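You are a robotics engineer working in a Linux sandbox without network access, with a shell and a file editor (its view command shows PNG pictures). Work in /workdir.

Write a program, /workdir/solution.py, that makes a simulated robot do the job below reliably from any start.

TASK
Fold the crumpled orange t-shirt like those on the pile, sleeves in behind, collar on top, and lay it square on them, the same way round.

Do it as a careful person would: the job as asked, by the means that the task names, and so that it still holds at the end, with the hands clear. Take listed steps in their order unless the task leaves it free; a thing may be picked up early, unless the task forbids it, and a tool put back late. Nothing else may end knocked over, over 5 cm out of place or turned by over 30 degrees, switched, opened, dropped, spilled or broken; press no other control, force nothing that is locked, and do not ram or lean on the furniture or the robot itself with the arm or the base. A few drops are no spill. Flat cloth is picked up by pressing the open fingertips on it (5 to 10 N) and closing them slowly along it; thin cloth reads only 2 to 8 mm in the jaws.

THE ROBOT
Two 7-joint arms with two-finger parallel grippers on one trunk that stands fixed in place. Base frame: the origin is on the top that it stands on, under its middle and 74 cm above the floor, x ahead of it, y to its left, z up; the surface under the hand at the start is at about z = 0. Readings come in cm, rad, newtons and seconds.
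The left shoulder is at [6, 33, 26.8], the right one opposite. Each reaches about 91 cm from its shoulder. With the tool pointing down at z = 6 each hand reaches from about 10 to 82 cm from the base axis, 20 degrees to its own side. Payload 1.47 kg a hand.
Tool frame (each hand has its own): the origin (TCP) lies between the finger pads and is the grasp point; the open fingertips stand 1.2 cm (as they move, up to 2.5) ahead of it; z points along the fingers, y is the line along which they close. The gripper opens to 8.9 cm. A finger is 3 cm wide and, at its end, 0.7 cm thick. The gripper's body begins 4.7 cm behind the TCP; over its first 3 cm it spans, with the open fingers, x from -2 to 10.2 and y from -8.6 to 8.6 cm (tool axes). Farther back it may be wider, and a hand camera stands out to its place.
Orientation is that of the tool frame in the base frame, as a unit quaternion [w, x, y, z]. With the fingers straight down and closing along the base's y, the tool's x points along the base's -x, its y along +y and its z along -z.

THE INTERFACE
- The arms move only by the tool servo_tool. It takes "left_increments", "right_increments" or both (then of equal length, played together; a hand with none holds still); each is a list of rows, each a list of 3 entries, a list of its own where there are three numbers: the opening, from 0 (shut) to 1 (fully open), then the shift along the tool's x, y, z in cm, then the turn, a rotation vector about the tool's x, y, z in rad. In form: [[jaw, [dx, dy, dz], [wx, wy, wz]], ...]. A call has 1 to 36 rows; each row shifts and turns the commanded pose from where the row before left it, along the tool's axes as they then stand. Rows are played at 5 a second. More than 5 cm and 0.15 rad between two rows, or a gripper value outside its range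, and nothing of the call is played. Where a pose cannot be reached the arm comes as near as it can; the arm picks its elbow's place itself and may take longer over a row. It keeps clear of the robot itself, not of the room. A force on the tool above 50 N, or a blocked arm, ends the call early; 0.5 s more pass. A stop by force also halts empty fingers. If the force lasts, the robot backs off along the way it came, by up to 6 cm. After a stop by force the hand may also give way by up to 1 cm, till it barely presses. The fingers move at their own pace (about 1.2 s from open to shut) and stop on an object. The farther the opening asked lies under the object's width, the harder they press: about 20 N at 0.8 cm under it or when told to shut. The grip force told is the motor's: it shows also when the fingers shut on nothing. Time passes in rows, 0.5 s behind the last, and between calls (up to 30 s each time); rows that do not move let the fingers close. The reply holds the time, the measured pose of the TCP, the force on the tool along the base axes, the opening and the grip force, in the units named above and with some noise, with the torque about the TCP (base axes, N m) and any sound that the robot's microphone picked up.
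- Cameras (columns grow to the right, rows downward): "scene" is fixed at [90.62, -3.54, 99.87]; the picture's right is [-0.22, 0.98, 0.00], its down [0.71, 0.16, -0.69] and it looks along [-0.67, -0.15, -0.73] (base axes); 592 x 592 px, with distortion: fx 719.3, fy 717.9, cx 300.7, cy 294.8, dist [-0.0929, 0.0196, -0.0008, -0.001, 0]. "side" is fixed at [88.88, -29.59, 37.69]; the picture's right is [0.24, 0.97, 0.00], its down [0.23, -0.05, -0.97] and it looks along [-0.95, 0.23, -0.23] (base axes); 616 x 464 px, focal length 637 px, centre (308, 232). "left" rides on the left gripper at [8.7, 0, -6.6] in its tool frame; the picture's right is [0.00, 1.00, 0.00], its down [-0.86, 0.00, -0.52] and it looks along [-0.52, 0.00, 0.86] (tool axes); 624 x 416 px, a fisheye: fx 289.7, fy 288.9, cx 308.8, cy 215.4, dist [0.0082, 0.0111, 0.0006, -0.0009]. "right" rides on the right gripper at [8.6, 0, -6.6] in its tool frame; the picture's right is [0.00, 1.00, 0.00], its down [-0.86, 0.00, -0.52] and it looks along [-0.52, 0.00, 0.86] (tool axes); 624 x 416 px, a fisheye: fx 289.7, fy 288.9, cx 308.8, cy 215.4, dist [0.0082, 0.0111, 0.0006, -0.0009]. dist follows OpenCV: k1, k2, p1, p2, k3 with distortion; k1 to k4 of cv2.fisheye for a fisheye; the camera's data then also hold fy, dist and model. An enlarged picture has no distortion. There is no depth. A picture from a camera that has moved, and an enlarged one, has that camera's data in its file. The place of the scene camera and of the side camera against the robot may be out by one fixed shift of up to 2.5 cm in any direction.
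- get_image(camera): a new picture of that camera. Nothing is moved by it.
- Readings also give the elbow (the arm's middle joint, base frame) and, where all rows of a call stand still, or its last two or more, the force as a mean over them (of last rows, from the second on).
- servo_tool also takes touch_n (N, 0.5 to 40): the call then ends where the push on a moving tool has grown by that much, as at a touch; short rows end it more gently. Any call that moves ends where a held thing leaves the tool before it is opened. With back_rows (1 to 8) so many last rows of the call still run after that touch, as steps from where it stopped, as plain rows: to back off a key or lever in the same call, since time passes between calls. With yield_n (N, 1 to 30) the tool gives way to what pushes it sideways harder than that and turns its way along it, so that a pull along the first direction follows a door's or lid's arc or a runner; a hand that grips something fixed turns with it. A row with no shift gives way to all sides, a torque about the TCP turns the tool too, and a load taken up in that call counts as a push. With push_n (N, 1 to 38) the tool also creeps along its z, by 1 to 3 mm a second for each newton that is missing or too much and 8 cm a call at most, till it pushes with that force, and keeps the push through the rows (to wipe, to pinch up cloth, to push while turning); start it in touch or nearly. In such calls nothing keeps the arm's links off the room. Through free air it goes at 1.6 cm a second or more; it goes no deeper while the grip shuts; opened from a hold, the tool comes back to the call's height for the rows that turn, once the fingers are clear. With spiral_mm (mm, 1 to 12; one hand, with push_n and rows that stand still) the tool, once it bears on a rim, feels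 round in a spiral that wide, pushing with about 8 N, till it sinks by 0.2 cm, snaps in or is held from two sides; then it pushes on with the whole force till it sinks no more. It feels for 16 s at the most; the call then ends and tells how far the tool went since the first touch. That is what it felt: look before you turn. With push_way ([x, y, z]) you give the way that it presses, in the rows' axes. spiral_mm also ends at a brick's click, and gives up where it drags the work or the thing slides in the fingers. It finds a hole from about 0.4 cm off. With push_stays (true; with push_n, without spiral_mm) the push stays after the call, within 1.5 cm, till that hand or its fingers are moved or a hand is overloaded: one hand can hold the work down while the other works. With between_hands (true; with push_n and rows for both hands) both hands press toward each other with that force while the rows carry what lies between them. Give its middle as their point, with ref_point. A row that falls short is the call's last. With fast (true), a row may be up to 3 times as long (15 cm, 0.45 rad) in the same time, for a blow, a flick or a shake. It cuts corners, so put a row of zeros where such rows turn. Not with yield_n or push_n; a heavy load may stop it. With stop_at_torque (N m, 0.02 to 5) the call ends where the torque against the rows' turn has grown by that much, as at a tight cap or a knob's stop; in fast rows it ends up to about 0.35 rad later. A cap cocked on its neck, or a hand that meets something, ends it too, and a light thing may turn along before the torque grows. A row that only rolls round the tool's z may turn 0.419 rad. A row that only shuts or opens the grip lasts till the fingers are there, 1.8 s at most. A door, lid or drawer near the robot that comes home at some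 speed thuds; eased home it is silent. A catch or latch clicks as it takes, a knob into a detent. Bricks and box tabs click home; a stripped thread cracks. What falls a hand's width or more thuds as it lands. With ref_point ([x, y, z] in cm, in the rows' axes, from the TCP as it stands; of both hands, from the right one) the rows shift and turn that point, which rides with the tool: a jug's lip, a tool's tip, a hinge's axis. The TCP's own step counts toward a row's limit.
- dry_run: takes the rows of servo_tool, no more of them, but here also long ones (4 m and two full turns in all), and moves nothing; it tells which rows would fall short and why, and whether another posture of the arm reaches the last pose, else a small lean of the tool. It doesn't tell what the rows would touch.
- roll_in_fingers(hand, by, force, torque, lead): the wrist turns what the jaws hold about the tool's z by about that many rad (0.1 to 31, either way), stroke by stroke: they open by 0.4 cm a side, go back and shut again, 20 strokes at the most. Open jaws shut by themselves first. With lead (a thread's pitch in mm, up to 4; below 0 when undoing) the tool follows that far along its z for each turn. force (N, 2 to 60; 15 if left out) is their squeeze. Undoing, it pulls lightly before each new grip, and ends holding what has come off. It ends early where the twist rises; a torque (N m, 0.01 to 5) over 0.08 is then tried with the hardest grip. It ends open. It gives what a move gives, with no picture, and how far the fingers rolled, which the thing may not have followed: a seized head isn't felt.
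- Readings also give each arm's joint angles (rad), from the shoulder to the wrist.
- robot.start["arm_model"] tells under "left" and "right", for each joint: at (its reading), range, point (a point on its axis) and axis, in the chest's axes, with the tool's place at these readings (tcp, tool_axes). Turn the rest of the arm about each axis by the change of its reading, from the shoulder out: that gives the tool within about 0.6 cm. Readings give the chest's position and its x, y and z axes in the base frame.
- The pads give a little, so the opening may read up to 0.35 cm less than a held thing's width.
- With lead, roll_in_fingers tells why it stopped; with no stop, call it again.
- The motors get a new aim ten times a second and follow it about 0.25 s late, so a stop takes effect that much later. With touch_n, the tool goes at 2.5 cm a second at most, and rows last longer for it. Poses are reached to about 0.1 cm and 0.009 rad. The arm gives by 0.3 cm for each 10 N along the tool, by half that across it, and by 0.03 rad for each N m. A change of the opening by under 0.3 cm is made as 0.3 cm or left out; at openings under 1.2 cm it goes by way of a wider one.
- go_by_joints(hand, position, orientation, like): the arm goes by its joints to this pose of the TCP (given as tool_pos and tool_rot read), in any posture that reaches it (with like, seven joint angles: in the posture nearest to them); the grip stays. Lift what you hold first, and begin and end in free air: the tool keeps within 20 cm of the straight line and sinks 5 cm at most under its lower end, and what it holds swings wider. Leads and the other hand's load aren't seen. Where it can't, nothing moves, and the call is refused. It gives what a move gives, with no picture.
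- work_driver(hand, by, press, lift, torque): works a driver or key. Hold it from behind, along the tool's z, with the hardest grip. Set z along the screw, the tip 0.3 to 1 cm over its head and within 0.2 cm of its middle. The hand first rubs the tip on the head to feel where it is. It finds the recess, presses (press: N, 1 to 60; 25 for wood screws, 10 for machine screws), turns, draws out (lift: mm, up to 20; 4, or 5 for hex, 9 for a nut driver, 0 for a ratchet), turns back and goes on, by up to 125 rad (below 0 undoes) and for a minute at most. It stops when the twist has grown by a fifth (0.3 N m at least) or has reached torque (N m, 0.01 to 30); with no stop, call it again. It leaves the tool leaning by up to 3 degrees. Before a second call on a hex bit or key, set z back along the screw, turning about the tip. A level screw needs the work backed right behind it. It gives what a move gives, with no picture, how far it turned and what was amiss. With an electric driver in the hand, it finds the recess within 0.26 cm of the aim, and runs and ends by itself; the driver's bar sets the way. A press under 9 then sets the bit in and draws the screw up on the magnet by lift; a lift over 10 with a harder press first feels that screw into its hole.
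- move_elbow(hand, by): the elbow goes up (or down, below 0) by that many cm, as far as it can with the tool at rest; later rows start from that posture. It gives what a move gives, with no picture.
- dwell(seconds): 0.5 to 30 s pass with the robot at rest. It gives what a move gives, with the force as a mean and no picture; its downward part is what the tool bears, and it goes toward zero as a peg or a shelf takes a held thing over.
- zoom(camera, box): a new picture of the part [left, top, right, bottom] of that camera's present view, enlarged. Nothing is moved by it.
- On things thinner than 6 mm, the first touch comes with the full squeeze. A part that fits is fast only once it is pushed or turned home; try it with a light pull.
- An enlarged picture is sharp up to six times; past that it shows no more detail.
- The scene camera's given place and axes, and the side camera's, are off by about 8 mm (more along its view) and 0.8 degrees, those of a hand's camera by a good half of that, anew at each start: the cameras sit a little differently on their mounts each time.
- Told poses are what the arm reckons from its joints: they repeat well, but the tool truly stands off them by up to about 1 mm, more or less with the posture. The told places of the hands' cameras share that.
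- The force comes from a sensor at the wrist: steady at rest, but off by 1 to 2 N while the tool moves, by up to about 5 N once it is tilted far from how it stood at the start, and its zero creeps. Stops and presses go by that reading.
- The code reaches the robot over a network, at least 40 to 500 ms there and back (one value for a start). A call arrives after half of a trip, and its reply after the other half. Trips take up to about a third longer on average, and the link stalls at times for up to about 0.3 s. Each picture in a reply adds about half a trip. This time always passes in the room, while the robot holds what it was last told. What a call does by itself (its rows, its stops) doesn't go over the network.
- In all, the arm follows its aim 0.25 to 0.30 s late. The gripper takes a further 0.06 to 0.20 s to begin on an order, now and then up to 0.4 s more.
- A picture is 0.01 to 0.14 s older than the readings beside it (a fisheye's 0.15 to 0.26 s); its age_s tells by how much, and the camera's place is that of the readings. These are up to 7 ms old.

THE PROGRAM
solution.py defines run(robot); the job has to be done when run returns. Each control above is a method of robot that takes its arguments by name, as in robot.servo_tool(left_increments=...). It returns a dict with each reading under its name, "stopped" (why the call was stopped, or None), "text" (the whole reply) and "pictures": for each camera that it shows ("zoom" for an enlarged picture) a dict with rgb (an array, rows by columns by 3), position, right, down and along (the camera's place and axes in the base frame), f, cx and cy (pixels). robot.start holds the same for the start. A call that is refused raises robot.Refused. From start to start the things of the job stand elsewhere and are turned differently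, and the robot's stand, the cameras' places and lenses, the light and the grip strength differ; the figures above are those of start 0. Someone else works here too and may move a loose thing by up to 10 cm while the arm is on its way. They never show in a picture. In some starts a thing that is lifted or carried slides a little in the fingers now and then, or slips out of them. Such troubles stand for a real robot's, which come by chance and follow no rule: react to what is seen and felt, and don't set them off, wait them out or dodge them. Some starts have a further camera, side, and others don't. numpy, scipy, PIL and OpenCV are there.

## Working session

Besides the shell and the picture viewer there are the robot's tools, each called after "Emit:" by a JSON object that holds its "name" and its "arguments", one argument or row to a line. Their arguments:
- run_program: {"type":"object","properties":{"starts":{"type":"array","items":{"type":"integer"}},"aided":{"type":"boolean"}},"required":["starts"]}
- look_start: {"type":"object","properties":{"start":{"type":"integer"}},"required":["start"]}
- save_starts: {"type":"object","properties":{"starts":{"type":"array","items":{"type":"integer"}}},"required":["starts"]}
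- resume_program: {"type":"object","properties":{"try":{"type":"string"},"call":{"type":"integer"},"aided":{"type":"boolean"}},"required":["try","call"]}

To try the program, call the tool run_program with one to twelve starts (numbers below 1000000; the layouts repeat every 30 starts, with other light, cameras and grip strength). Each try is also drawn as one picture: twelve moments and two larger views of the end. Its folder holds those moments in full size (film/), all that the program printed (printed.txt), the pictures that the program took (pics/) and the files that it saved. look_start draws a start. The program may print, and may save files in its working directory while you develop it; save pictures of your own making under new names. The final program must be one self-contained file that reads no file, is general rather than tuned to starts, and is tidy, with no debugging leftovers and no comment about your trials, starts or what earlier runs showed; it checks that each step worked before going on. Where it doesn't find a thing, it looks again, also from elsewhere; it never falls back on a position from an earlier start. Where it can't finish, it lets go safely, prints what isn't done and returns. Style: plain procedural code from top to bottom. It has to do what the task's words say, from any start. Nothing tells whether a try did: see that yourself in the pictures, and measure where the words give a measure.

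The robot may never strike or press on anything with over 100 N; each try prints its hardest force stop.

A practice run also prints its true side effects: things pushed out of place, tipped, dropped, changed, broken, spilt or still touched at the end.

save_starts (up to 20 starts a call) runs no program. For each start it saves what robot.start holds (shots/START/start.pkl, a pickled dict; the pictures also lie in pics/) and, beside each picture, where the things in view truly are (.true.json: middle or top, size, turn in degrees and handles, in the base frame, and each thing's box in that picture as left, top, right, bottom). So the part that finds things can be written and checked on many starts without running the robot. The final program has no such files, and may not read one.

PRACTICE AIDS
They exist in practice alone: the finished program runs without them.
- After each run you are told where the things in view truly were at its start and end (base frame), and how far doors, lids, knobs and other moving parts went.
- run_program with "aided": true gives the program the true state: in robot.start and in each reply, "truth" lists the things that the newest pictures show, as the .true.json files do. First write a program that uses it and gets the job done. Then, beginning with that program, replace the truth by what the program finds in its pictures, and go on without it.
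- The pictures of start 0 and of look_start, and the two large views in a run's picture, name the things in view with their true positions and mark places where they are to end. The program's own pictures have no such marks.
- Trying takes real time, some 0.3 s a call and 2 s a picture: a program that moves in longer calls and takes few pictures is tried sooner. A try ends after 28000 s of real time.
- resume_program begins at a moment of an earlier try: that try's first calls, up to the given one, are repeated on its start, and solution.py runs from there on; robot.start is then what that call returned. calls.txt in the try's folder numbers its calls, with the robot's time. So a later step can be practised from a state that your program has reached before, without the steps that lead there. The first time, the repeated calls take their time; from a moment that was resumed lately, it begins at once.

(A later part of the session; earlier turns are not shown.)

```bash
cd /workdir; ls; ls dev; wc -l dev/*.py; cat dev/p0_dev.py; cat dev/variants.py | head -c 600
```

```text
dev
pics
runs
shots
solution.py
start0
a.png
a.py
b.png
big.py
build.sh
cam.py
data.pkl
data.py
e1.py
e2.py
e3.py
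end.py
fake.py
kin.py
lib0.py
m_left.png
m_right.png
m_scene.png
mont.py
off.py
p0_dev.py
p1_motion.py
p2_old.py
p2_view.py
p3_hands.py
p3_old.py
p4_old.py
p4_steps.py
piles.json
replay.py
rows.py
sheet.py
state.py
sum.py
synth.py
t.py
variants.py
x1.py
     7 dev/a.py
    14 dev/big.py
    28 dev/cam.py
    18 dev/data.py
    21 dev/e1.py
    43 dev/e2.py
   176 dev/e3.py
    18 dev/end.py
    34 dev/fake.py
    15 dev/kin.py
   123 dev/lib0.py
    18 dev/mont.py
    45 dev/off.py
    71 dev/p0_dev.py
   288 dev/p1_motion.py
   217 dev/p2_old.py
   232 dev/p2_view.py
   212 dev/p3_hands.py
   185 dev/p3_old.py
   363 dev/p4_old.py
   437 dev/p4_steps.py
    18 dev/replay.py
    15 dev/rows.py
    14 dev/sheet.py
     6 dev/state.py
    20 dev/sum.py
    49 dev/synth.py
     7 dev/t.py
     2 dev/variants.py
    46 dev/x1.py
  2742 total
import time as _time
_T0 = _time.time()
P = {"margin": 0.5, "closing": 3, "release": 0.45, "sleeve": 4.2, "hem": 3.4, "half": 3.2, "packet": 3.0, "lean": 25, "bend": 0.3, "drop": 2.0,
     "slack": 3.0, "wipe": 2.5, "flat": 0.8, "lax": 1.4, "over": 0.5, "lay lean": 0, "steps": 14, "hem x": 11.0, "corner": 2.8, "taper": 1.2,
     "collar first": 1, "collar half": 26, "half margin": 0.6, "half drop": 3.5, "half wipe": 2.5, "packet margin": 0.5, "packet wipe": 3,
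     "half cost": [8, 4, 0], "packet cost": [2, 0.5, 0], "inset": 2.0, "push lean": 12, "slide": 0.58, "lift": 20, "taut": 0.3}
VARIANTS = {}
def log(*a):
    with open("log.txt", "a") as f:
        print("[%5.1f %4.0f]" % (W["now"]["time"], _time.time() - _T0), *a, file=f)
def note_reply(paths=None):
    n = W["now"]
    log("   ", *["%s %s g%.2f F%s" % (h[0], np.round(pose_of(h)[:6], 1).tolist(), n[h + "_finger_gap"], n[h + "_ft_force"]) for h in (paths or HANDS)])
    for l in n["text"].split("\n"):
        if "reach" in l or "stopp" in l or "sound" in l or "heard" in l:
            log("    !!", l[:150])
def truth():
    for t in W.get("truth") or []:
        if t["name"] == "orange t-shirt":
            return {k: t.get(k) for k in ("own_corners", "neck", "top_z", "lies_open", "centre")}
def truth_now():
    if not W["robot"].start.get("truth") or not P.get("peek", 1):
        return ""
    take_picture("scene")
    return truth()
def keep(name, image):
    W["kept"] = W.get("kept", 0) + 1
    cv2.imwrite("v%02d_%s.png" % (W["kept"], name), image[:, :, ::-1] if image.ndim == 3 else image)
def show(view, near=None):
    im = np.ascontiguousarray((np.clip(view, 0, 1.3) * 190).astype(np.uint8))
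    if near is None:
        return im
    r, c = ((near - MAP_FROM) / CELL).astype(int) + 100
    return cv2.resize(np.pad(im, ((100, 100), (100, 100), (0, 0)))[r - 80:r + 80, c - 80:c + 80], (250, 250), interpolation=cv2.INTER_CUBIC)
def dev_look(views, cloth):
    import pickle
    im = show((views[0][0] + views[1][0]) / 2)[100:350, 165:455].copy()
    box = box_of(cloth["mask"]) if cloth else {}
    if cloth:
        cv2.putText(im, "a%d p%d %.1fx%.1f f%.2f" % (cloth["area"], cloth["print"], box["width"], box["length"], box["fill"]), (3, 244), 0, 0.45, (0, 0, 200), 1)
    keep(W["stage"].replace(" ", "_"), im)
    log("LOOK", W["kept"], W["stage"].replace(" ", "_"), "area %d print %d call %d" % (cloth["area"] if cloth else 0, cloth["print"] if cloth else 0, W["robot"].calls), {k: np.round(v, 2).tolist() for k, v in box.items()}, truth())
    pickle.dump(dict({k: v for k, v in W.items() if k not in ("robot", "now", "truth")}, call=W["robot"].calls), open("state%02d.pkl" % W["kept"], "wb"), protocol=2)
def dev_end():
    if P.get("end look", 1):
        views = [top_view(take_picture(hand), 0.5) for hand in HANDS]
        dev_look(views, find_cloth(views))
class Counting:
    def __init__(s, robot, calls=0):
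        s.robot, s.calls, s.start, s.Refused = robot, calls, robot.start, robot.Refused
    def __getattr__(s, name):
        def call(**k):
            r = getattr(s.robot, name)(**k)
            s.calls += 1
            return r
        return call
STATE = None
def dev_setup(robot):
    import pickle, base64
    if STATE:
        W.update(pickle.loads(base64.b64decode(STATE)))
        W.update(robot=Counting(robot, W.get("call", 0)), now=robot.start, kept=0)
        P.update(RESUME)
        if "by time" in P:
            P.update(P["by time"][min(P["by time"], key=lambda t: abs(t - robot.start["time"]))])
            log("P", {k: v for k, v in P.items() if k != "by time"})
        return True
    p = np.array(robot.start["left_tool_pos"] + robot.start["right_tool_pos"])
    W["sid"] = int(np.argmin(np.linalg.norm(np.array(IDS) - p, axis=1)))
    P.update(VARIANTS.get(W["sid"], {}))
IDS = [[38.83, 5.23, 32.39, 40.5, -36.6, 28.96], [46.22, 2.26, 30.47, 34.26, -31.12, 35.69], [38.93, 4.39, 30.16, 45.87, -43.17, 28.98], [46.25, -1.87, 35.98, 42.48, -34.94, 30.66], [38.79, -5.26, 29.04, 41.56, -47.56, 34.35], [38.46, -7.33, 33.71, 40.67, -44.2, 28.57], [39.06, -2.67, 35.45, 37.1, -43.67, 30.26], [49.11, 1.58, 31.29, 42.64, -45.25, 32.78], [53.83, -2.22, 26.16, 42.32, -48.48, 32.9], [38.71, -5.88, 31.0, 37.78, -51.77, 35.28], [48.85, 3.41, 26.74, 44.14, -46.5, 28.18], [31.95, -2.87, 36.68, 40.65, -49.55, 29.57], [38.54, -6.91, 34.78, 41.8, -48.52, 27.9], [41.72, 20.03, 31.31, 36.69, -13.68, 36.27], [36.5, 14.16, 36.08, 42.66, -17.89, 27.89], [35.49, 16.52, 33.05, 36.28, -14.76, 32.55], [46.66, 20.85, 26.18, 42.69, -17.97, 27.01], [46.27, -1.86, 35.39, 34.18, -45.37, 34.69], [46.24, -2.01, 32.89, 40.37, -51.8, 31.95], [38.88, -4.73, 29.6, 41.49, -48.83, 29.57], [46.3, -1.92,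 28.72, 31.49, -46.46, 28.82], [39.01, 3.44, 31.14, 36.56, -28.33, 35.58], [45.57, -8.14, 25.97, 33.25, -51.33, 36.75], [38.94, 4.31, 32.47, 45.03, -36.76, 27.5], [42.98, 17.11, 29.65, 44.12, -13.74, 27.5], [31.79, -3.89, 36.65, 38.27, -51.37, 35.12], [40.07, 23.19, 33.9, 41.42, -20.65, 31.22], [46.26, 2.81, 35.17, 38.05, -37.48, 30.49], [46.17, 3.2, 26.36, 33.98, -31.4, 35.17], [42.58, 18.07, 30.44, 37.66, -10.65, 36.11]]
STATE = b'gAJ9cQAoWAMAAABhcm1xAX1xAihYBAAAAGxlZnRxA31xBChYBAAAAGF4ZXNxBWNudW1weS5fY29yZS5tdWx0aWFycmF5Cl9yZWNvbnN0cnVjdApxBmNudW1weQpuZGFycmF5CnEHSwCFcQhjX2NvZGVjcwplbmNvZGUKcQlYAQAAAGJxClgGAAAAbGF0aW4xcQuGcQxScQ2HcQ5ScQ8oSwFLB0sDhnEQY251bXB5CmR0eXBlCnERWAIAAABmOHESiYiHcRNScRQoSwNYAQAAADxxFU5OTkr/////Sv////9LAHRxFmKJaAlY8gAAAAAAAAAAAAAAAAAAAAAAAAAAAAAAAADDsMK/AADCncOhwp7ClMOlPh7CucO4w7/Dv8O/w68/AAAAAAAAAAAAw45Sw4JtGAbCvwDDsMKUw4YIT8O6wr5QwrBaw7/Dv8O/w6/CvwAABVPDiFvDuT42LDDDv8O/w7/Drz8AZlfDlRfDpQnCvwA3wpVgw7YfFcK/AMKgccKpwq1IBMK/wqfDocOaw73Dv8O/w6/CvwBYwoJAwpF2w7Y+VC0yw7/Dv8O/w68/AMKAcwhKZwrCvw
```

```bash
cd /workdir; cat dev/p1_motion.py
```

```text
import numpy as np
import cv2
from scipy import ndimage
from scipy.spatial import cKDTree
from scipy.spatial.transform import Rotation as Rot

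# A pose is [x, y, z, yaw, lean x, lean y, jaw] in cm and degrees; x, y and z are those of the shut
# fingertips. With no lean the fingers point straight down; the lean is the way that the wrist tips
# over. Yaw is not wrapped.
HANDS = ("left", "right")
SIDE = {"left": 1, "right": -1}
FINGERTIPS = np.array([0, 0, 2.45])  # in the tool frame, with the jaws half shut or more
FULL_OPENING = 8.9
FINGERS_DOWN = np.diag([-1.0, 1.0, -1.0])
# Balls that cover an arm which stands straight up: link, place from the shoulder, radius.
ARM_BALLS = np.array([
    (0, 0, 0, -24, 6), (0, 0, 0, -18, 4.8), (0, 0, 0, -12, 4.8), (1, 0, -1, -5, 5), (1, 0, -2, 0, 5),
    (2, 0, 8, 0, 5), (2, 0, 8, 8, 5), (2, 0, 2, 13, 5), (3, 0, 0, 19, 5), (3, 3, -4, 25, 5),
    (3, 5.2, -5, 29.3, 5), (4, 5.2, 5, 29.3, 5), (4, 2, 7, 35, 5), (4, -2.5, 7, 40, 4.5),
    (4, -2.5, 0, 42, 4.8), (5, -2.5, -1, 49, 4.6), (5, -2.5, -5, 56, 4), (5, -2.5, -6.5, 63.6, 4.2),
    (6, -2.5, 1, 63.6, 4.6), (6, -10.1, 0, 62, 4.6), (6, -10.1, 0, 68, 4.4)])
# Balls that cover a gripper, in the tool frame: place, shift along y when fully open, radius.
HAND_BALLS = np.array([
    (0, 0, -14, 0, 4.5), (0, 2.5, -9, 0, 4), (0, -2.5, -9, 0, 4), (-4.5, 0, -9, 0, 2.6), (5, 0, -10, 0, 2),
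    (8.7, 0, -7.5, 0, 2.4), (0, 3, -4, 3.8, 1.8), (0, -3, -4, -3.8, 1.8), (0, 0.5, 0, 4.4, 1.5),
    (0, -0.5, 0, -4.4, 1.5)])
RADII = np.r_[ARM_BALLS[:, 4], HAND_BALLS[:, 4]]
MAST = np.array([(0, 0, 1, 4.8), (1, 0, 9, 4), (-5, 0, 9, 3.5)] + [(-0.1 * z, 0, z, 2.5) for z in range(14, 95, 4)])
ROOM = 3.0  # cm that a route should leave to all obstacles

W = {}  # what is known at present: the robot, its last readings, the room


def learn_arms(start):
    """Works out each arm's joint axes in the posture where all joints read zero."""
    W["arm"] = {}
    for hand in HANDS:
        model = start["arm_model"][hand]
        axes = np.array(model["axis"], float)
        arm = {"axes": axes / np.linalg.norm(axes, axis=1, keepdims=True), "range": np.array(model["range"]),
               "points": np.array(model["point"]) + start["chest position"]}
        turns, shifts = link_frames(arm, -np.array(model["at"])[None])
        turns, shifts = turns[0], shifts[0]
        arm["points"] = np.einsum("kij,kj->ki", turns[:7], arm["points"]) + shifts[:7]
        arm["axes"] = np.einsum("kij,kj->ki", turns[:7], arm["axes"])
        arm["tcp"] = turns[7] @ (np.array(model["tcp"]) + start["chest position"]) + shifts[7]
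        arm["tool"] = turns[7] @ np.array(model["tool_axes"]).T
        arm["tips"] = arm["tcp"] + arm["tool"] @ FINGERTIPS
        W["arm"][hand] = arm


def link_frames(arm, q):
    """The turn and shift of every link for each row of joint angles."""
    turns, shifts = [np.tile(np.eye(3), (len(q), 1, 1))], [np.zeros((len(q), 3))]
    for k in range(7):
        cross = np.cross(np.eye(3), arm["axes"][k])
        angle = q[:, k, None, None]
        turn = np.eye(3) + np.sin(angle) * cross + (1 - np.cos(angle)) * (cross @ cross)
        shifts.append(shifts[-1] + np.einsum("nij,nj->ni", turns[-1], arm["points"][k] - turn @ arm["points"][k]))
        turns.append(turns[-1] @ turn)
    return np.stack(turns, 1), np.stack(shifts, 1)


def orientation(poses):
    poses = np.atleast_2d(poses)
    lean = np.radians(np.c_[-poses[:, 5], poses[:, 4], np.zeros(len(poses))])
    return Rot.from_rotvec(lean) * Rot.from_euler("z", poses[:, 3], degrees=True) * Rot.from_matrix(FINGERS_DOWN)


def tool_turn(hand):
    return Rot.from_quat(np.roll(W["now"][hand + "_tool_rot"], -1))


def joints(hand):
    return np.array(W["now"][hand + "_joint angles"], float)


def foot(hand):
    return W["arm"][hand]["points"][0, :2]


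def pose_of(hand):
    """The measured pose, with the yaw counted on as far as the last joint is wound."""
    turn = tool_turn(hand)
    place = W["now"][hand + "_tool_pos"] + turn.apply(FINGERTIPS)
    up = turn.apply([0, 0, -1])
    lean = up[:2] / max(np.hypot(*up[:2]), 1e-9) * np.degrees(np.arccos(np.clip(up[2], -1, 1)))
    across = Rot.from_rotvec(np.radians([lean[1], -lean[0], 0])).apply(turn.apply([0, 1, 0]))
    yaw = np.degrees(np.arctan2(-across[0], across[1]))
    reach = place[:2] + 27 * up[:2] - foot(hand)
    wound = np.degrees(np.arctan2(reach[1], reach[0]) + SIDE[hand] * joints(hand)[6]) + 180
    return np.r_[place, yaw + 360 * round((wound - yaw) / 360), lean, W["jaw"][hand]]


def follow(hand, q, paths):
    """Joint angles along each path as the servo picks them, and how far it misses each pose."""
    arm, q = W["arm"][hand], np.tile(q, (len(paths), 1))
    aims = orientation(paths.reshape(-1, 7)).as_matrix().reshape(*paths.shape[:2], 3, 3)
    turns, shifts = link_frames(arm, q)
    tips = turns[:, 7] @ arm["tips"] + shifts[:, 7]
    angles, misses = [], []
    for k in range(paths.shape[1]):
        for _ in range(2):
            axes = np.einsum("nkij,kj->nki", turns[:, :7], arm["axes"])
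            points = np.einsum("nkij,kj->nki", turns[:, :7], arm["points"]) + shifts[:, :7]
            twist = Rot.from_matrix(aims[:, k] @ (turns[:, 7] @ arm["tool"]).transpose(0, 2, 1)).as_rotvec()
            error = np.c_[(paths[:, k, :3] - tips) / 100, twist]
            jacobian = np.concatenate([np.cross(axes, tips[:, None] - points) / 100, axes], 2)
            gram = jacobian.transpose(0, 2, 1) @ jacobian + 1e-4 * np.eye(6)
            q = q + np.clip(jacobian @ np.linalg.solve(gram, error[..., None]), -0.5, 0.5)[..., 0]
            turns, shifts = link_frames(arm, q)
            tips = turns[:, 7] @ arm["tips"] + shifts[:, 7]
        angles.append(q)
        misses.append(np.linalg.norm(paths[:, k, :3] - tips, axis=1))
    return np.stack(angles, 1), np.stack(misses, 1)


def balls(hand, q, jaw):
    """The centres of the balls that cover arm and gripper, for each row of joint angles."""
    arm = W["arm"][hand]
    turns, shifts = link_frames(arm, q)
    link = np.r_[ARM_BALLS[:, 0], np.full(len(HAND_BALLS), 7)].astype(int)
    local = HAND_BALLS[:, :3] + jaw[:, None, None] * np.outer(HAND_BALLS[:, 3], [0, 1, 0])
    rest = np.concatenate([np.tile(ARM_BALLS[:, 1:4] + arm["points"][0], (len(q), 1, 1)),
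                           local @ arm["tool"].T + arm["tcp"]], 1)
    return np.einsum("nkij,nkj->nki", turns[:, link], rest) + shifts[:, link]


def gaps(a, a_radii, b, b_radii):
    """The least gap between two sets of balls."""
    squares = (a * a).sum(-1)[..., :, None] + (b * b).sum(-1)[..., None, :] - 2 * a @ np.swapaxes(b, -1, -2)
    return (np.sqrt(np.maximum(squares, 0)) - a_radii[:, None] - b_radii).min((-1, -2))


def room_for(hand, paths):
    """The balls at each pose of each path, and the room in cm that is left there to each limit and obstacle."""
    q, miss = follow(hand, joints(hand), paths)
    c = balls(hand, q.reshape(-1, 7), paths[..., 6].ravel()).reshape(*q.shape[:2], -1, 3)
    low, high = W["arm"][hand]["range"].T
    return c, np.stack([
        5 - 5 * miss,
        75 - np.linalg.norm(c[..., 19, :] - W["arm"][hand]["points"][0], axis=-1),
        25 * np.minimum(q - low, high - q).min(-1),
        np.minimum(gaps(c[..., 16:, :], RADII[16:], c[..., :8, :], RADII[:8]) - 1.3,
                   gaps(c[..., 21:, :], RADII[21:], c[..., 8:15, :], RADII[8:15])),
        gaps(c[..., 5:, :], RADII[5:], MAST[:, :3], MAST[:, 3]),
        np.minimum(c[..., 0] - RADII - W["walls"][0], W["walls"][1] - c[..., 0] - RADII + 1).min(-1),
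        2 * (c[..., 5:-2, 2] - RADII[5:-2]).min(-1),
        gaps(c[..., 5:-2, :], RADII[5:-2], W["things"][:, :3], W["things"][:, 3]) + 2], -1)


def spread(hand, routes, counts):
    """Fills in the poses between the corners of each route, from where the hand stands."""
    corners = np.concatenate([np.tile(pose_of(hand), (len(routes), 1, 1)), routes], 1)
    return np.concatenate([a[:, None] + (b - a)[:, None] * (np.arange(1, n + 1) / n)[:, None]
                           for a, b, n in zip(corners.transpose(1, 0, 2), routes.transpose(1, 0, 2), counts)], 1)


def leg_rows(routes, step, turn):
    """How many rows each leg of the routes takes at so many cm and degrees a row."""
    counts = 1
    for hand, options in routes.items():
        legs = np.diff(np.concatenate([np.tile(pose_of(hand), (len(options), 1, 1)), options], 1), axis=1)
        need = np.maximum(np.linalg.norm(legs[..., :3], axis=-1) / step, np.linalg.norm(legs[..., 3:6], axis=-1) / turn)
        counts = np.maximum(counts, np.ceil(need.max(0)).astype(int))
    return counts


def leeway(*spans):
    """Ways in which a route may be bent: one for each entry, of each corner, that has a span."""
    spans = np.array(spans, float)
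    return np.array([np.where(np.arange(spans.size) == k, spans.ravel(), 0).reshape(spans.shape)
                     for k in np.flatnonzero(spans)]).reshape(-1, *spans.shape)


def lack(rooms):
    return np.maximum(ROOM - rooms, 0).reshape(len(rooms), -1)


def bend(routes, ways, counts):
    """Bends both hands' routes, as little as it takes, till they leave room. Gives routes, room and their cost."""
    split = len(ways["left"])
    amounts, best = np.zeros(split + len(ways["right"])), None
    for attempt in range(9):
        bent, c, rooms = {}, {}, {}
        for hand, own in zip(HANDS, (amounts[:split], amounts[split:])):
            nudges = own + 0.05 * np.eye(len(own) + 1, len(own), -1)
            bent[hand] = routes[hand] + np.tensordot(nudges, ways[hand], 1)
            c[hand], rooms[hand] = room_for(hand, spread(hand, bent[hand], counts))
        lefts = np.r_[0:split + 1, np.zeros(len(amounts) - split, int)]
        rights = np.r_[np.zeros(split + 1, int), 1:len(amounts) - split + 1]
        apart = gaps(c["left"][lefts], RADII, c["right"][rights], RADII)[..., None] - 0.5
        both = np.concatenate([rooms["left"][lefts], rooms["right"][rights], apart], -1)
        room = both[0].min()
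        cost = 2 * max(ROOM - room, 0) + 0.1 * amounts @ amounts
        if best is None or cost < best[2]:
            best = {hand: bent[hand][0] for hand in HANDS}, room, cost
            W["explain"] = "it%d bend %.1f " % (attempt, amounts @ amounts) + " ".join("%s%s %.1f@%d" % ("LR="[k // 8], "reach stretch joints self mast walls table things".split()[k % 8] if k < 16 else "", both[0, :, k].min(), np.searchsorted(np.cumsum(counts), both[0, :, k].argmin() + 1)) for k in range(17) if both[0, :, k].min() < 2.2)  #DEV
        if room > ROOM - 0.7 or not len(amounts) or room < -25 + 4 * min(attempt, 5):
            break
        lacks = lack(both)
        slopes = (lacks[1:] - lacks[0]) / 0.05
        step = np.linalg.solve(slopes @ slopes.T + 0.6 * np.eye(len(amounts)), slopes @ lacks[0] + 0.2 * amounts)
        amounts = amounts - step / max(1, np.abs(step).max() / 0.8)
    return best


def choose(options):
    """Picks and bends a route for each hand, out of its list of (route, ways to bend it, cost)."""
    routes = {hand: np.array([option[0] for option in options[hand]], float) for hand in HANDS}
    counts = leg_rows(routes, 7, 30)
    c, costs = {}, {}
    for hand in HANDS:
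        c[hand], rooms = room_for(hand, spread(hand, routes[hand], counts))
        costs[hand] = lack(rooms).max(1) + [option[2] for option in options[hand]]
    crowding = np.array([lack(gaps(each, RADII, c["right"], RADII)).max(1) for each in c["left"]])
    totals, best = np.add.outer(costs["left"], costs["right"]) + 0.7 * crowding, None
    for k in np.argsort(totals, axis=None)[:3]:
        picks = {hand: options[hand][i] for hand, i in zip(HANDS, np.unravel_index(k, totals.shape))}
        picked = {hand: np.array(picks[hand][0], float) for hand in HANDS}
        bent, room, cost = bend(picked, {hand: picks[hand][1] for hand in HANDS},
                                leg_rows({hand: picked[hand][None] for hand in HANDS}, 7, 30))
        cost += sum(picks[hand][2] for hand in HANDS)
        if best is None or cost < best["cost"]:
            best = {"routes": bent, "room": room, "cost": cost}
            best["explain"] = W["explain"]  #DEV
        if best["room"] > ROOM - 1.2:
            break
    return best


def move(routes, step=4.6, turn=8.0, rows=1, **options):
    """Plays the hands' routes together, at least `rows` rows to a leg. False if the robot stopped short.

    Where cloth slips out of a hand, that is noted and the routes are played to their end."""
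    routes = {hand: np.array(route, float).reshape(1, -1, 7) for hand, route in routes.items()}
    counts = np.maximum(leg_rows(routes, step, turn), rows)
    paths = {hand: spread(hand, route, counts)[0] for hand, route in routes.items()}
    longest = 3 if options.get("fast") else 1
    done = 0
    while done < counts.sum():
        parts, increments = {hand: path[done:done + 36] for hand, path in paths.items()}, {}
        for hand, part in parts.items():
            turns = Rot.concatenate([tool_turn(hand), orientation(part)])
            places = np.vstack([pose_of(hand)[:3], part[:, :3]]) - turns.apply(FINGERTIPS)
            shifts = turns[:-1].inv().apply(np.diff(places, axis=0))
            twists = (turns[:-1].inv() * turns[1:]).as_rotvec()
            shifts[0] *= min(1, 4.95 * longest / max(np.linalg.norm(shifts[0]), 1e-9))
            twists[0] *= min(1, 0.149 * longest / max(np.linalg.norm(twists[0]), 1e-9))
            increments[hand + "_increments"] = [[float(np.clip(jaw, 0, 1)), s.tolist(), t.tolist()]
                                                for jaw, s, t in zip(part[:, 6], shifts, twists)]
        W["now"] = W["robot"].servo_tool(**increments, **options)
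        why = W["now"]["stopped"]
        off = sum(np.linalg.norm(part[:, :3] - pose_of(hand)[:3], axis=1) for hand, part in parts.items())
        last = int(np.argmin(off)) if why else len(off) - 1
        W["jaw"].update({hand: float(part[last, 6]) for hand, part in parts.items()})
        note_reply(paths)  #DEV
        if why and "left the tool" in why:
            W["slipped"] = True
        elif why or (off[last] > 2.5 and "push_n" not in options):
            return False
        done += last + 1
    return True


def changed(pose, **parts):
    """A copy of the pose with some of xy, z, yaw, lean and jaw replaced."""
    pose = np.array(pose, float)
    for name, where in (("xy", slice(0, 2)), ("z", 2), ("yaw", 3), ("lean", slice(4, 6)), ("jaw", 6)):
        if name in parts:
            pose[where] = parts[name]
    return pose


def heading(degrees):
    return np.array([np.cos(np.radians(degrees)), np.sin(np.radians(degrees))])


def bearing(vector):
    return np.degrees(np.arctan2(vector[1], vector[0]))


def unit(vector):
    return np.asarray(vector, float) / max(np.linalg.norm(vector), 1e-9)


def normal(vector):
    return np.array([-vector[1], vector[0]])
```

```bash
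cd /workdir; cat dev/p2_view.py
```

```text
CELL = 0.25  # cm to a cell of the map of the table; rows run along x, columns along y
MAP_FROM = np.array([-25.0, -80.0])
MAP_SHAPE = (400, 640)
PLACES = MAP_FROM + CELL * np.indices(MAP_SHAPE).transpose(1, 2, 0)
HEM_WIDTH, SLEEVE_SPAN, SHIRT_LENGTH = 33.0, 51.0, 45.2  # of the shirt as it lies flat
FOLDED = (21.3, 23.6)  # about the width and length of a folded shirt
PRINT_MARGINS = (14.5, 10.6, 7.4, 10.6)  # from the middle of its print to the collar, a side, the fold and a side
BODY_ROWS = np.arange(3.0, 20.0, 2)  # distances from the hem at which the body's sides are clear of the sleeves


def take_picture(camera):
    reply = W["robot"].get_image(camera=camera)
    W["truth"] = reply.get("truth")  #DEV
    return reply["pictures"][camera]


def top_view(picture, height):
    """A hand camera's picture as a map of the level at that height, and the cells that it shows."""
    offset = np.dstack([PLACES, np.full(MAP_SHAPE, height)]) - picture["position"]
    x, y, z = offset @ picture["right"], offset @ picture["down"], offset @ picture["along"]
    radius = np.hypot(x, y) + 1e-9
    angle = np.arctan2(radius, z)
    scale = angle * np.polyval(np.r_[picture["dist"][::-1], 1], angle ** 2) / radius
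    columns, rows = picture["cx"] + picture["f"] * x * scale, picture["cy"] + picture["fy"] * y * scale
    rgb = np.ascontiguousarray(picture["rgb"])
    view = cv2.remap(rgb, columns.astype(np.float32), rows.astype(np.float32), cv2.INTER_LINEAR)
    seen = (angle < 1.04) & (rows > 1) & (rows < len(rgb) - 2) & (columns > 1) & (columns < rgb.shape[1] - 2)
    view = cv2.GaussianBlur(view.astype(np.float32), (0, 0), 0.7) + 1
    pale = seen & (view[..., 2] > 0.6 * view[..., 0]) & (PLACES[..., 0] < 48)
    bright = view[pale].sum(1) > np.median(view[pale].sum(1))
    return view / np.median(view[pale][bright], axis=0), seen


def orange(view):
    red, green, blue = view.transpose(2, 0, 1)
    return (green < 0.7 * red) & (blue < 0.6 * red) & (red > 0.15)


def depth_in(mask):
    """How far each cell lies inside the mask, in cm; below zero outside."""
    inside, outside = (cv2.distanceTransform(m.astype(np.uint8), cv2.DIST_L2, 0) for m in (mask, ~mask))
    return CELL * np.where(mask, inside - 0.5, 0.5 - outside)


def value_at(field, places):
    cells = (np.asarray(places, float) - MAP_FROM) / CELL
    return ndimage.map_coordinates(field, np.moveaxis(cells, -1, 0), order=1, mode="nearest")


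def blobs(mask, least):
    """The connected parts of a mask that cover at least so many square cm, the largest first."""
    labels, count = ndimage.label(mask)
    areas = np.bincount(labels.ravel(), minlength=count + 1)[1:] * CELL ** 2
    return [labels == k + 1 for k in np.argsort(-areas) if areas[k] >= least]


def box_of(mask, along=None):
    """Middle, direction, width and length of the smallest rectangle round a mask, and how full it is."""
    points = PLACES[mask].astype(np.float32)
    middle, (length, width), angle = cv2.minAreaRect(points)
    way = heading(angle)
    if width > length if along is None else abs(way @ along) < 0.707:
        way, width, length = normal(way), length, width
    if along is not None and way @ along < 0:
        way = -way
    width, length = width + CELL, length + CELL
    return {"middle": np.array(middle), "along": way, "width": width, "length": length,
            "fill": len(points) * CELL ** 2 / (width * length)}


def beyond_box(box, places):
    """How far places lie outside a rectangle; below zero inside."""
    offset = places - box["middle"]
    return np.maximum(np.abs(offset @ box["along"]) - box["length"] / 2,
                      np.abs(offset @ normal(box["along"])) - box["width"] / 2)


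def find_table_end(views):
    """Where the table ends ahead, and whether a board stands there rather than the grey floor lying beyond."""
    x, middle = PLACES[:, 0, 0], np.abs(PLACES[0, :, 1]) < 24
    bare = np.hstack([np.where((view[..., 1:2] < 0.58 * view[..., :1]), 1.0, view)[:, middle] for view, _ in views])
    profile = np.log(np.median(bare, axis=1))
    steps = np.abs(ndimage.gaussian_filter1d(profile, 2, axis=0, order=1)).sum(1) * ((x > 40) & (x < 71))
    end = np.argmax(steps > 0.6 * steps.max())
    end += np.argmax(steps[end:end + 8])
    red, _, blue = np.median(profile[end + 4:end + 16], axis=0)
    return x[end], red - blue > 0.3


def find_print(view, seen, near=None):
    """The rectangle of a whole white print that lies on orange cloth, or None."""
    cloth = orange(view) & seen
    holes = ndimage.binary_fill_holes(cloth) & ~cloth
    for hole in blobs(holes, 60):
        box = box_of(hole)
        if box["fill"] > 0.82 and box["length"] < 14 and (near is None or np.linalg.norm(box["middle"] - near) < 14):
            return box
    return None


def find_clutter(views):
    """Places round the rims of dark things, such as a basket, that stand on the table near the work."""
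    dark = np.all([(view.max(2) < 0.62) & ~ndimage.binary_fill_holes(orange(view)) & seen for view, seen in views], 0)
    dark &= (PLACES[..., 0] > 12) & (PLACES[..., 0] < min(W["end"] - 2, 50)) & (np.abs(PLACES[..., 1]) < 44)
    places = [np.zeros((0, 2))]
    for part in blobs(ndimage.binary_opening(dark, iterations=3), 60):
        low, high = PLACES[part].min(0) + 3, PLACES[part].max(0) - 3
        grid = np.mgrid[low[0]:high[0]:6j, low[1]:high[1]:3j]
        places.append(grid.reshape(2, -1).T)
    return np.vstack(places)


def white_holes(view, cloth):
    """The cells of white that orange cloth surrounds."""
    return ndimage.binary_fill_holes(cloth) & ~cloth & (view[..., 2] > 0.55 * view[..., 0])


def find_cloth(views):
    """The shirt's silhouette from both hands' views, with its outline and how much of the print shows."""
    fields, weights, holes = [], [], []
    for view, seen in views:
        cloth = orange(view) & seen & (PLACES[..., 0] < W["end"] + (-0.5 if W["board"] else 3))
        cloth = ndimage.binary_opening(cloth & (beyond_box(W["pile"], PLACES) > 0.6), iterations=1)
        holes.append(white_holes(view, cloth))
        fields.append(np.clip(depth_in(ndimage.binary_fill_holes(cloth)), -4, 4))
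        weights.append(np.clip(depth_in(seen), 0.001, 2))
    field = np.average(fields, axis=0, weights=weights)
    parts = blobs((field > 0) & (beyond_box(W["pile"], PLACES) > 0.6), 60)
    clear = [(part & (beyond_box(W["pile"], PLACES) > 6) & (np.abs(PLACES[..., 1]) < 42)).sum() for part in parts]
    if not parts or max(clear) * CELL ** 2 < 40:
        return None
    mask = ndimage.binary_fill_holes(parts[int(np.argmax(clear))])
    contour = max(cv2.findContours(mask.astype(np.uint8), cv2.RETR_EXTERNAL, cv2.CHAIN_APPROX_NONE)[0], key=len)
    outline = ndimage.gaussian_filter1d(MAP_FROM + CELL * contour[:, 0, ::-1], 1.5, axis=0, mode="wrap")
    normals = np.roll(outline, -3, 0) - np.roll(outline, 3, 0)
    normals = np.c_[normals[:, 1], -normals[:, 0]] / (np.linalg.norm(normals, axis=1, keepdims=True) + 1e-9)
    normals *= np.sign(np.sum((outline - outline.mean(0)) * normals))
    known = depth_in(views[0][1] | views[1][1])
    real = (value_at(known, outline) > 0.8) & (outline[:, 0] < W["end"] - 0.8)
    return {"mask": mask, "depth": depth_in(mask), "area": mask.sum() * CELL ** 2, "middle": PLACES[mask].mean(0),
            "outline": (outline + 0.5 * CELL * normals)[real],
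            "print": min((hole & mask).sum() for hole in holes) * CELL ** 2}


def find_corners(cloth):
    """The silhouette's jutting corners: place, the way into the cloth, and the share of a disc that cloth fills."""
    inside = PLACES[cloth["mask"]][::3]
    tree, corners = cKDTree(inside), []
    shares = 3 * CELL ** 2 * tree.query_ball_point(cloth["outline"], 4.5, return_length=True) / (np.pi * 4.5 ** 2)
    for k in np.argsort(shares):
        tip = cloth["outline"][k]
        if shares[k] < 0.43 and all(np.linalg.norm(tip - other[0]) > 5 for other in corners):
            corners.append((tip, unit(inside[tree.query_ball_point(tip, 4.5)].mean(0) - tip), shares[k]))
    return corners


def edge_along(depth, start, way):
    """How far a silhouette reaches from a place inside it along a direction."""
    steps = np.arange(0, 60, 0.1)
    return steps[np.argmax(value_at(depth, start + steps[:, None] * way) < 0)]


def way_into(cloth, a, b):
    """The direction square to the line from a to b in which most of the cloth lies."""
    way = normal(unit(a - b))
    return way if (cloth["middle"] - a) @ way > 0 else -way


def find_hems(cloth, corners):
    """Pairs of square corners with a straight edge between them, as (misfit, a, b); the likeliest hem comes first."""
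    hems = []
    for k, (a, _, a_share) in enumerate(corners):
        for b, _, b_share in corners[:k]:
            width, along = np.linalg.norm(a - b), way_into(cloth, a, b)
            if cloth["area"] < 780 or not 22 < width < 38 or max(a_share, b_share) > 0.39:
                continue
            edge = np.abs(value_at(cloth["depth"], np.linspace(a, b, 20))).mean()
            sides = sum(abs(value_at(cloth["depth"], tip + np.arange(2, 11)[:, None] * along).mean()) for tip in (a, b))
            hems.append((edge + 0.4 * sides + abs(width - HEM_WIDTH) / (12 if cloth["area"] > 1050 else 6), a, b))
    return sorted(hems, key=lambda hem: hem[0])


def side_edges(cloth, shirt, sign, rows):
    """How far the cloth reaches to one side of the shirt's middle line, at some distances from its hem."""
    across = sign * normal(shirt["along"])
    return np.array([edge_along(cloth["depth"], shirt["hem"] + row * shirt["along"], across) for row in rows])


def extent(cloth, origin, way):
    return ((PLACES[cloth["mask"]] - origin) @ way).max()


def measure_flat(cloth, a, b):
    """The middle line of a shirt that lies flat with its hem from a to b and both sleeves out; None if it doesn't."""
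    shirt = {"hem": (a + b) / 2, "along": way_into(cloth, a, b)}
    for _ in range(3):
        length = extent(cloth, shirt["hem"], shirt["along"])
        rows = np.r_[BODY_ROWS, length - 6, length - 5]
        left, right = (side_edges(cloth, shirt, sign, rows) for sign in (1, -1))
        slope, offset = np.polyfit(rows, (left - right) / 2, 1)
        across = normal(shirt["along"])
        shirt = {"hem": shirt["hem"] + offset * across, "along": unit(shirt["along"] + slope * across)}
    sleeves = [extent(cloth, shirt["hem"], sign * across) for sign in (1, -1)]
    body = np.r_[left[:-2], right[:-2]]
    log("  flat? area %d length %.1f sleeves %s left %s right %s" % (cloth["area"], length, np.round(sleeves, 1), left.round(1), right.round(1)))  #DEV
    if (cloth["area"] < 1340 or not 39 < length < 48 or min(sleeves) < 20.5 or min(left[-2], right[-2]) < 13
            or np.abs(body - HEM_WIDTH / 2).max() > 3):
        return None
    return dict(shirt, length=length, half=np.median(body))


def measure_pile(pictures, near):
    """The pile's rectangle, with `along` toward the collar, its top and its print, from two pictures; or None."""
    marks = [find_print(*top_view(picture, 3), near) for picture in pictures]
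    if None in marks:
        return None
    rays = [(picture["position"][:2] - mark["middle"]) / (picture["position"][2] - 3)
            for picture, mark in zip(pictures, marks)]
    rise = (marks[0]["middle"] - marks[1]["middle"]) @ (rays[1] - rays[0]) / np.sum((rays[1] - rays[0]) ** 2)
    mark = (marks[0]["middle"] + marks[1]["middle"] + rise * (rays[0] + rays[1])) / 2
    solid = np.all([ndimage.binary_fill_holes(orange(top_view(picture, 3 + rise)[0])) for picture in pictures], 0)
    ways = [heading(bearing(marks[0]["along"]) + turn) for turn in (0, 90, 180, 270)]
    reaches = np.array([edge_along(depth_in(solid), mark, way) for way in ways])
    misfits = [np.minimum(np.abs(np.roll(reaches, -k) - PRINT_MARGINS), 4).sum() for k in range(4)]
    along = ways[int(np.argmin(misfits))]
    rough = {"middle": mark + 4.1 * along, "along": along, "width": FOLDED[0], "length": FOLDED[1]}
    parts = blobs(solid & (beyond_box(rough, PLACES) < 4), 300)
    if min(misfits) > 9 or not parts:
        return None
    return dict(box_of(parts[0], along), top=3 + rise, mark=mark, rough=rough)
```

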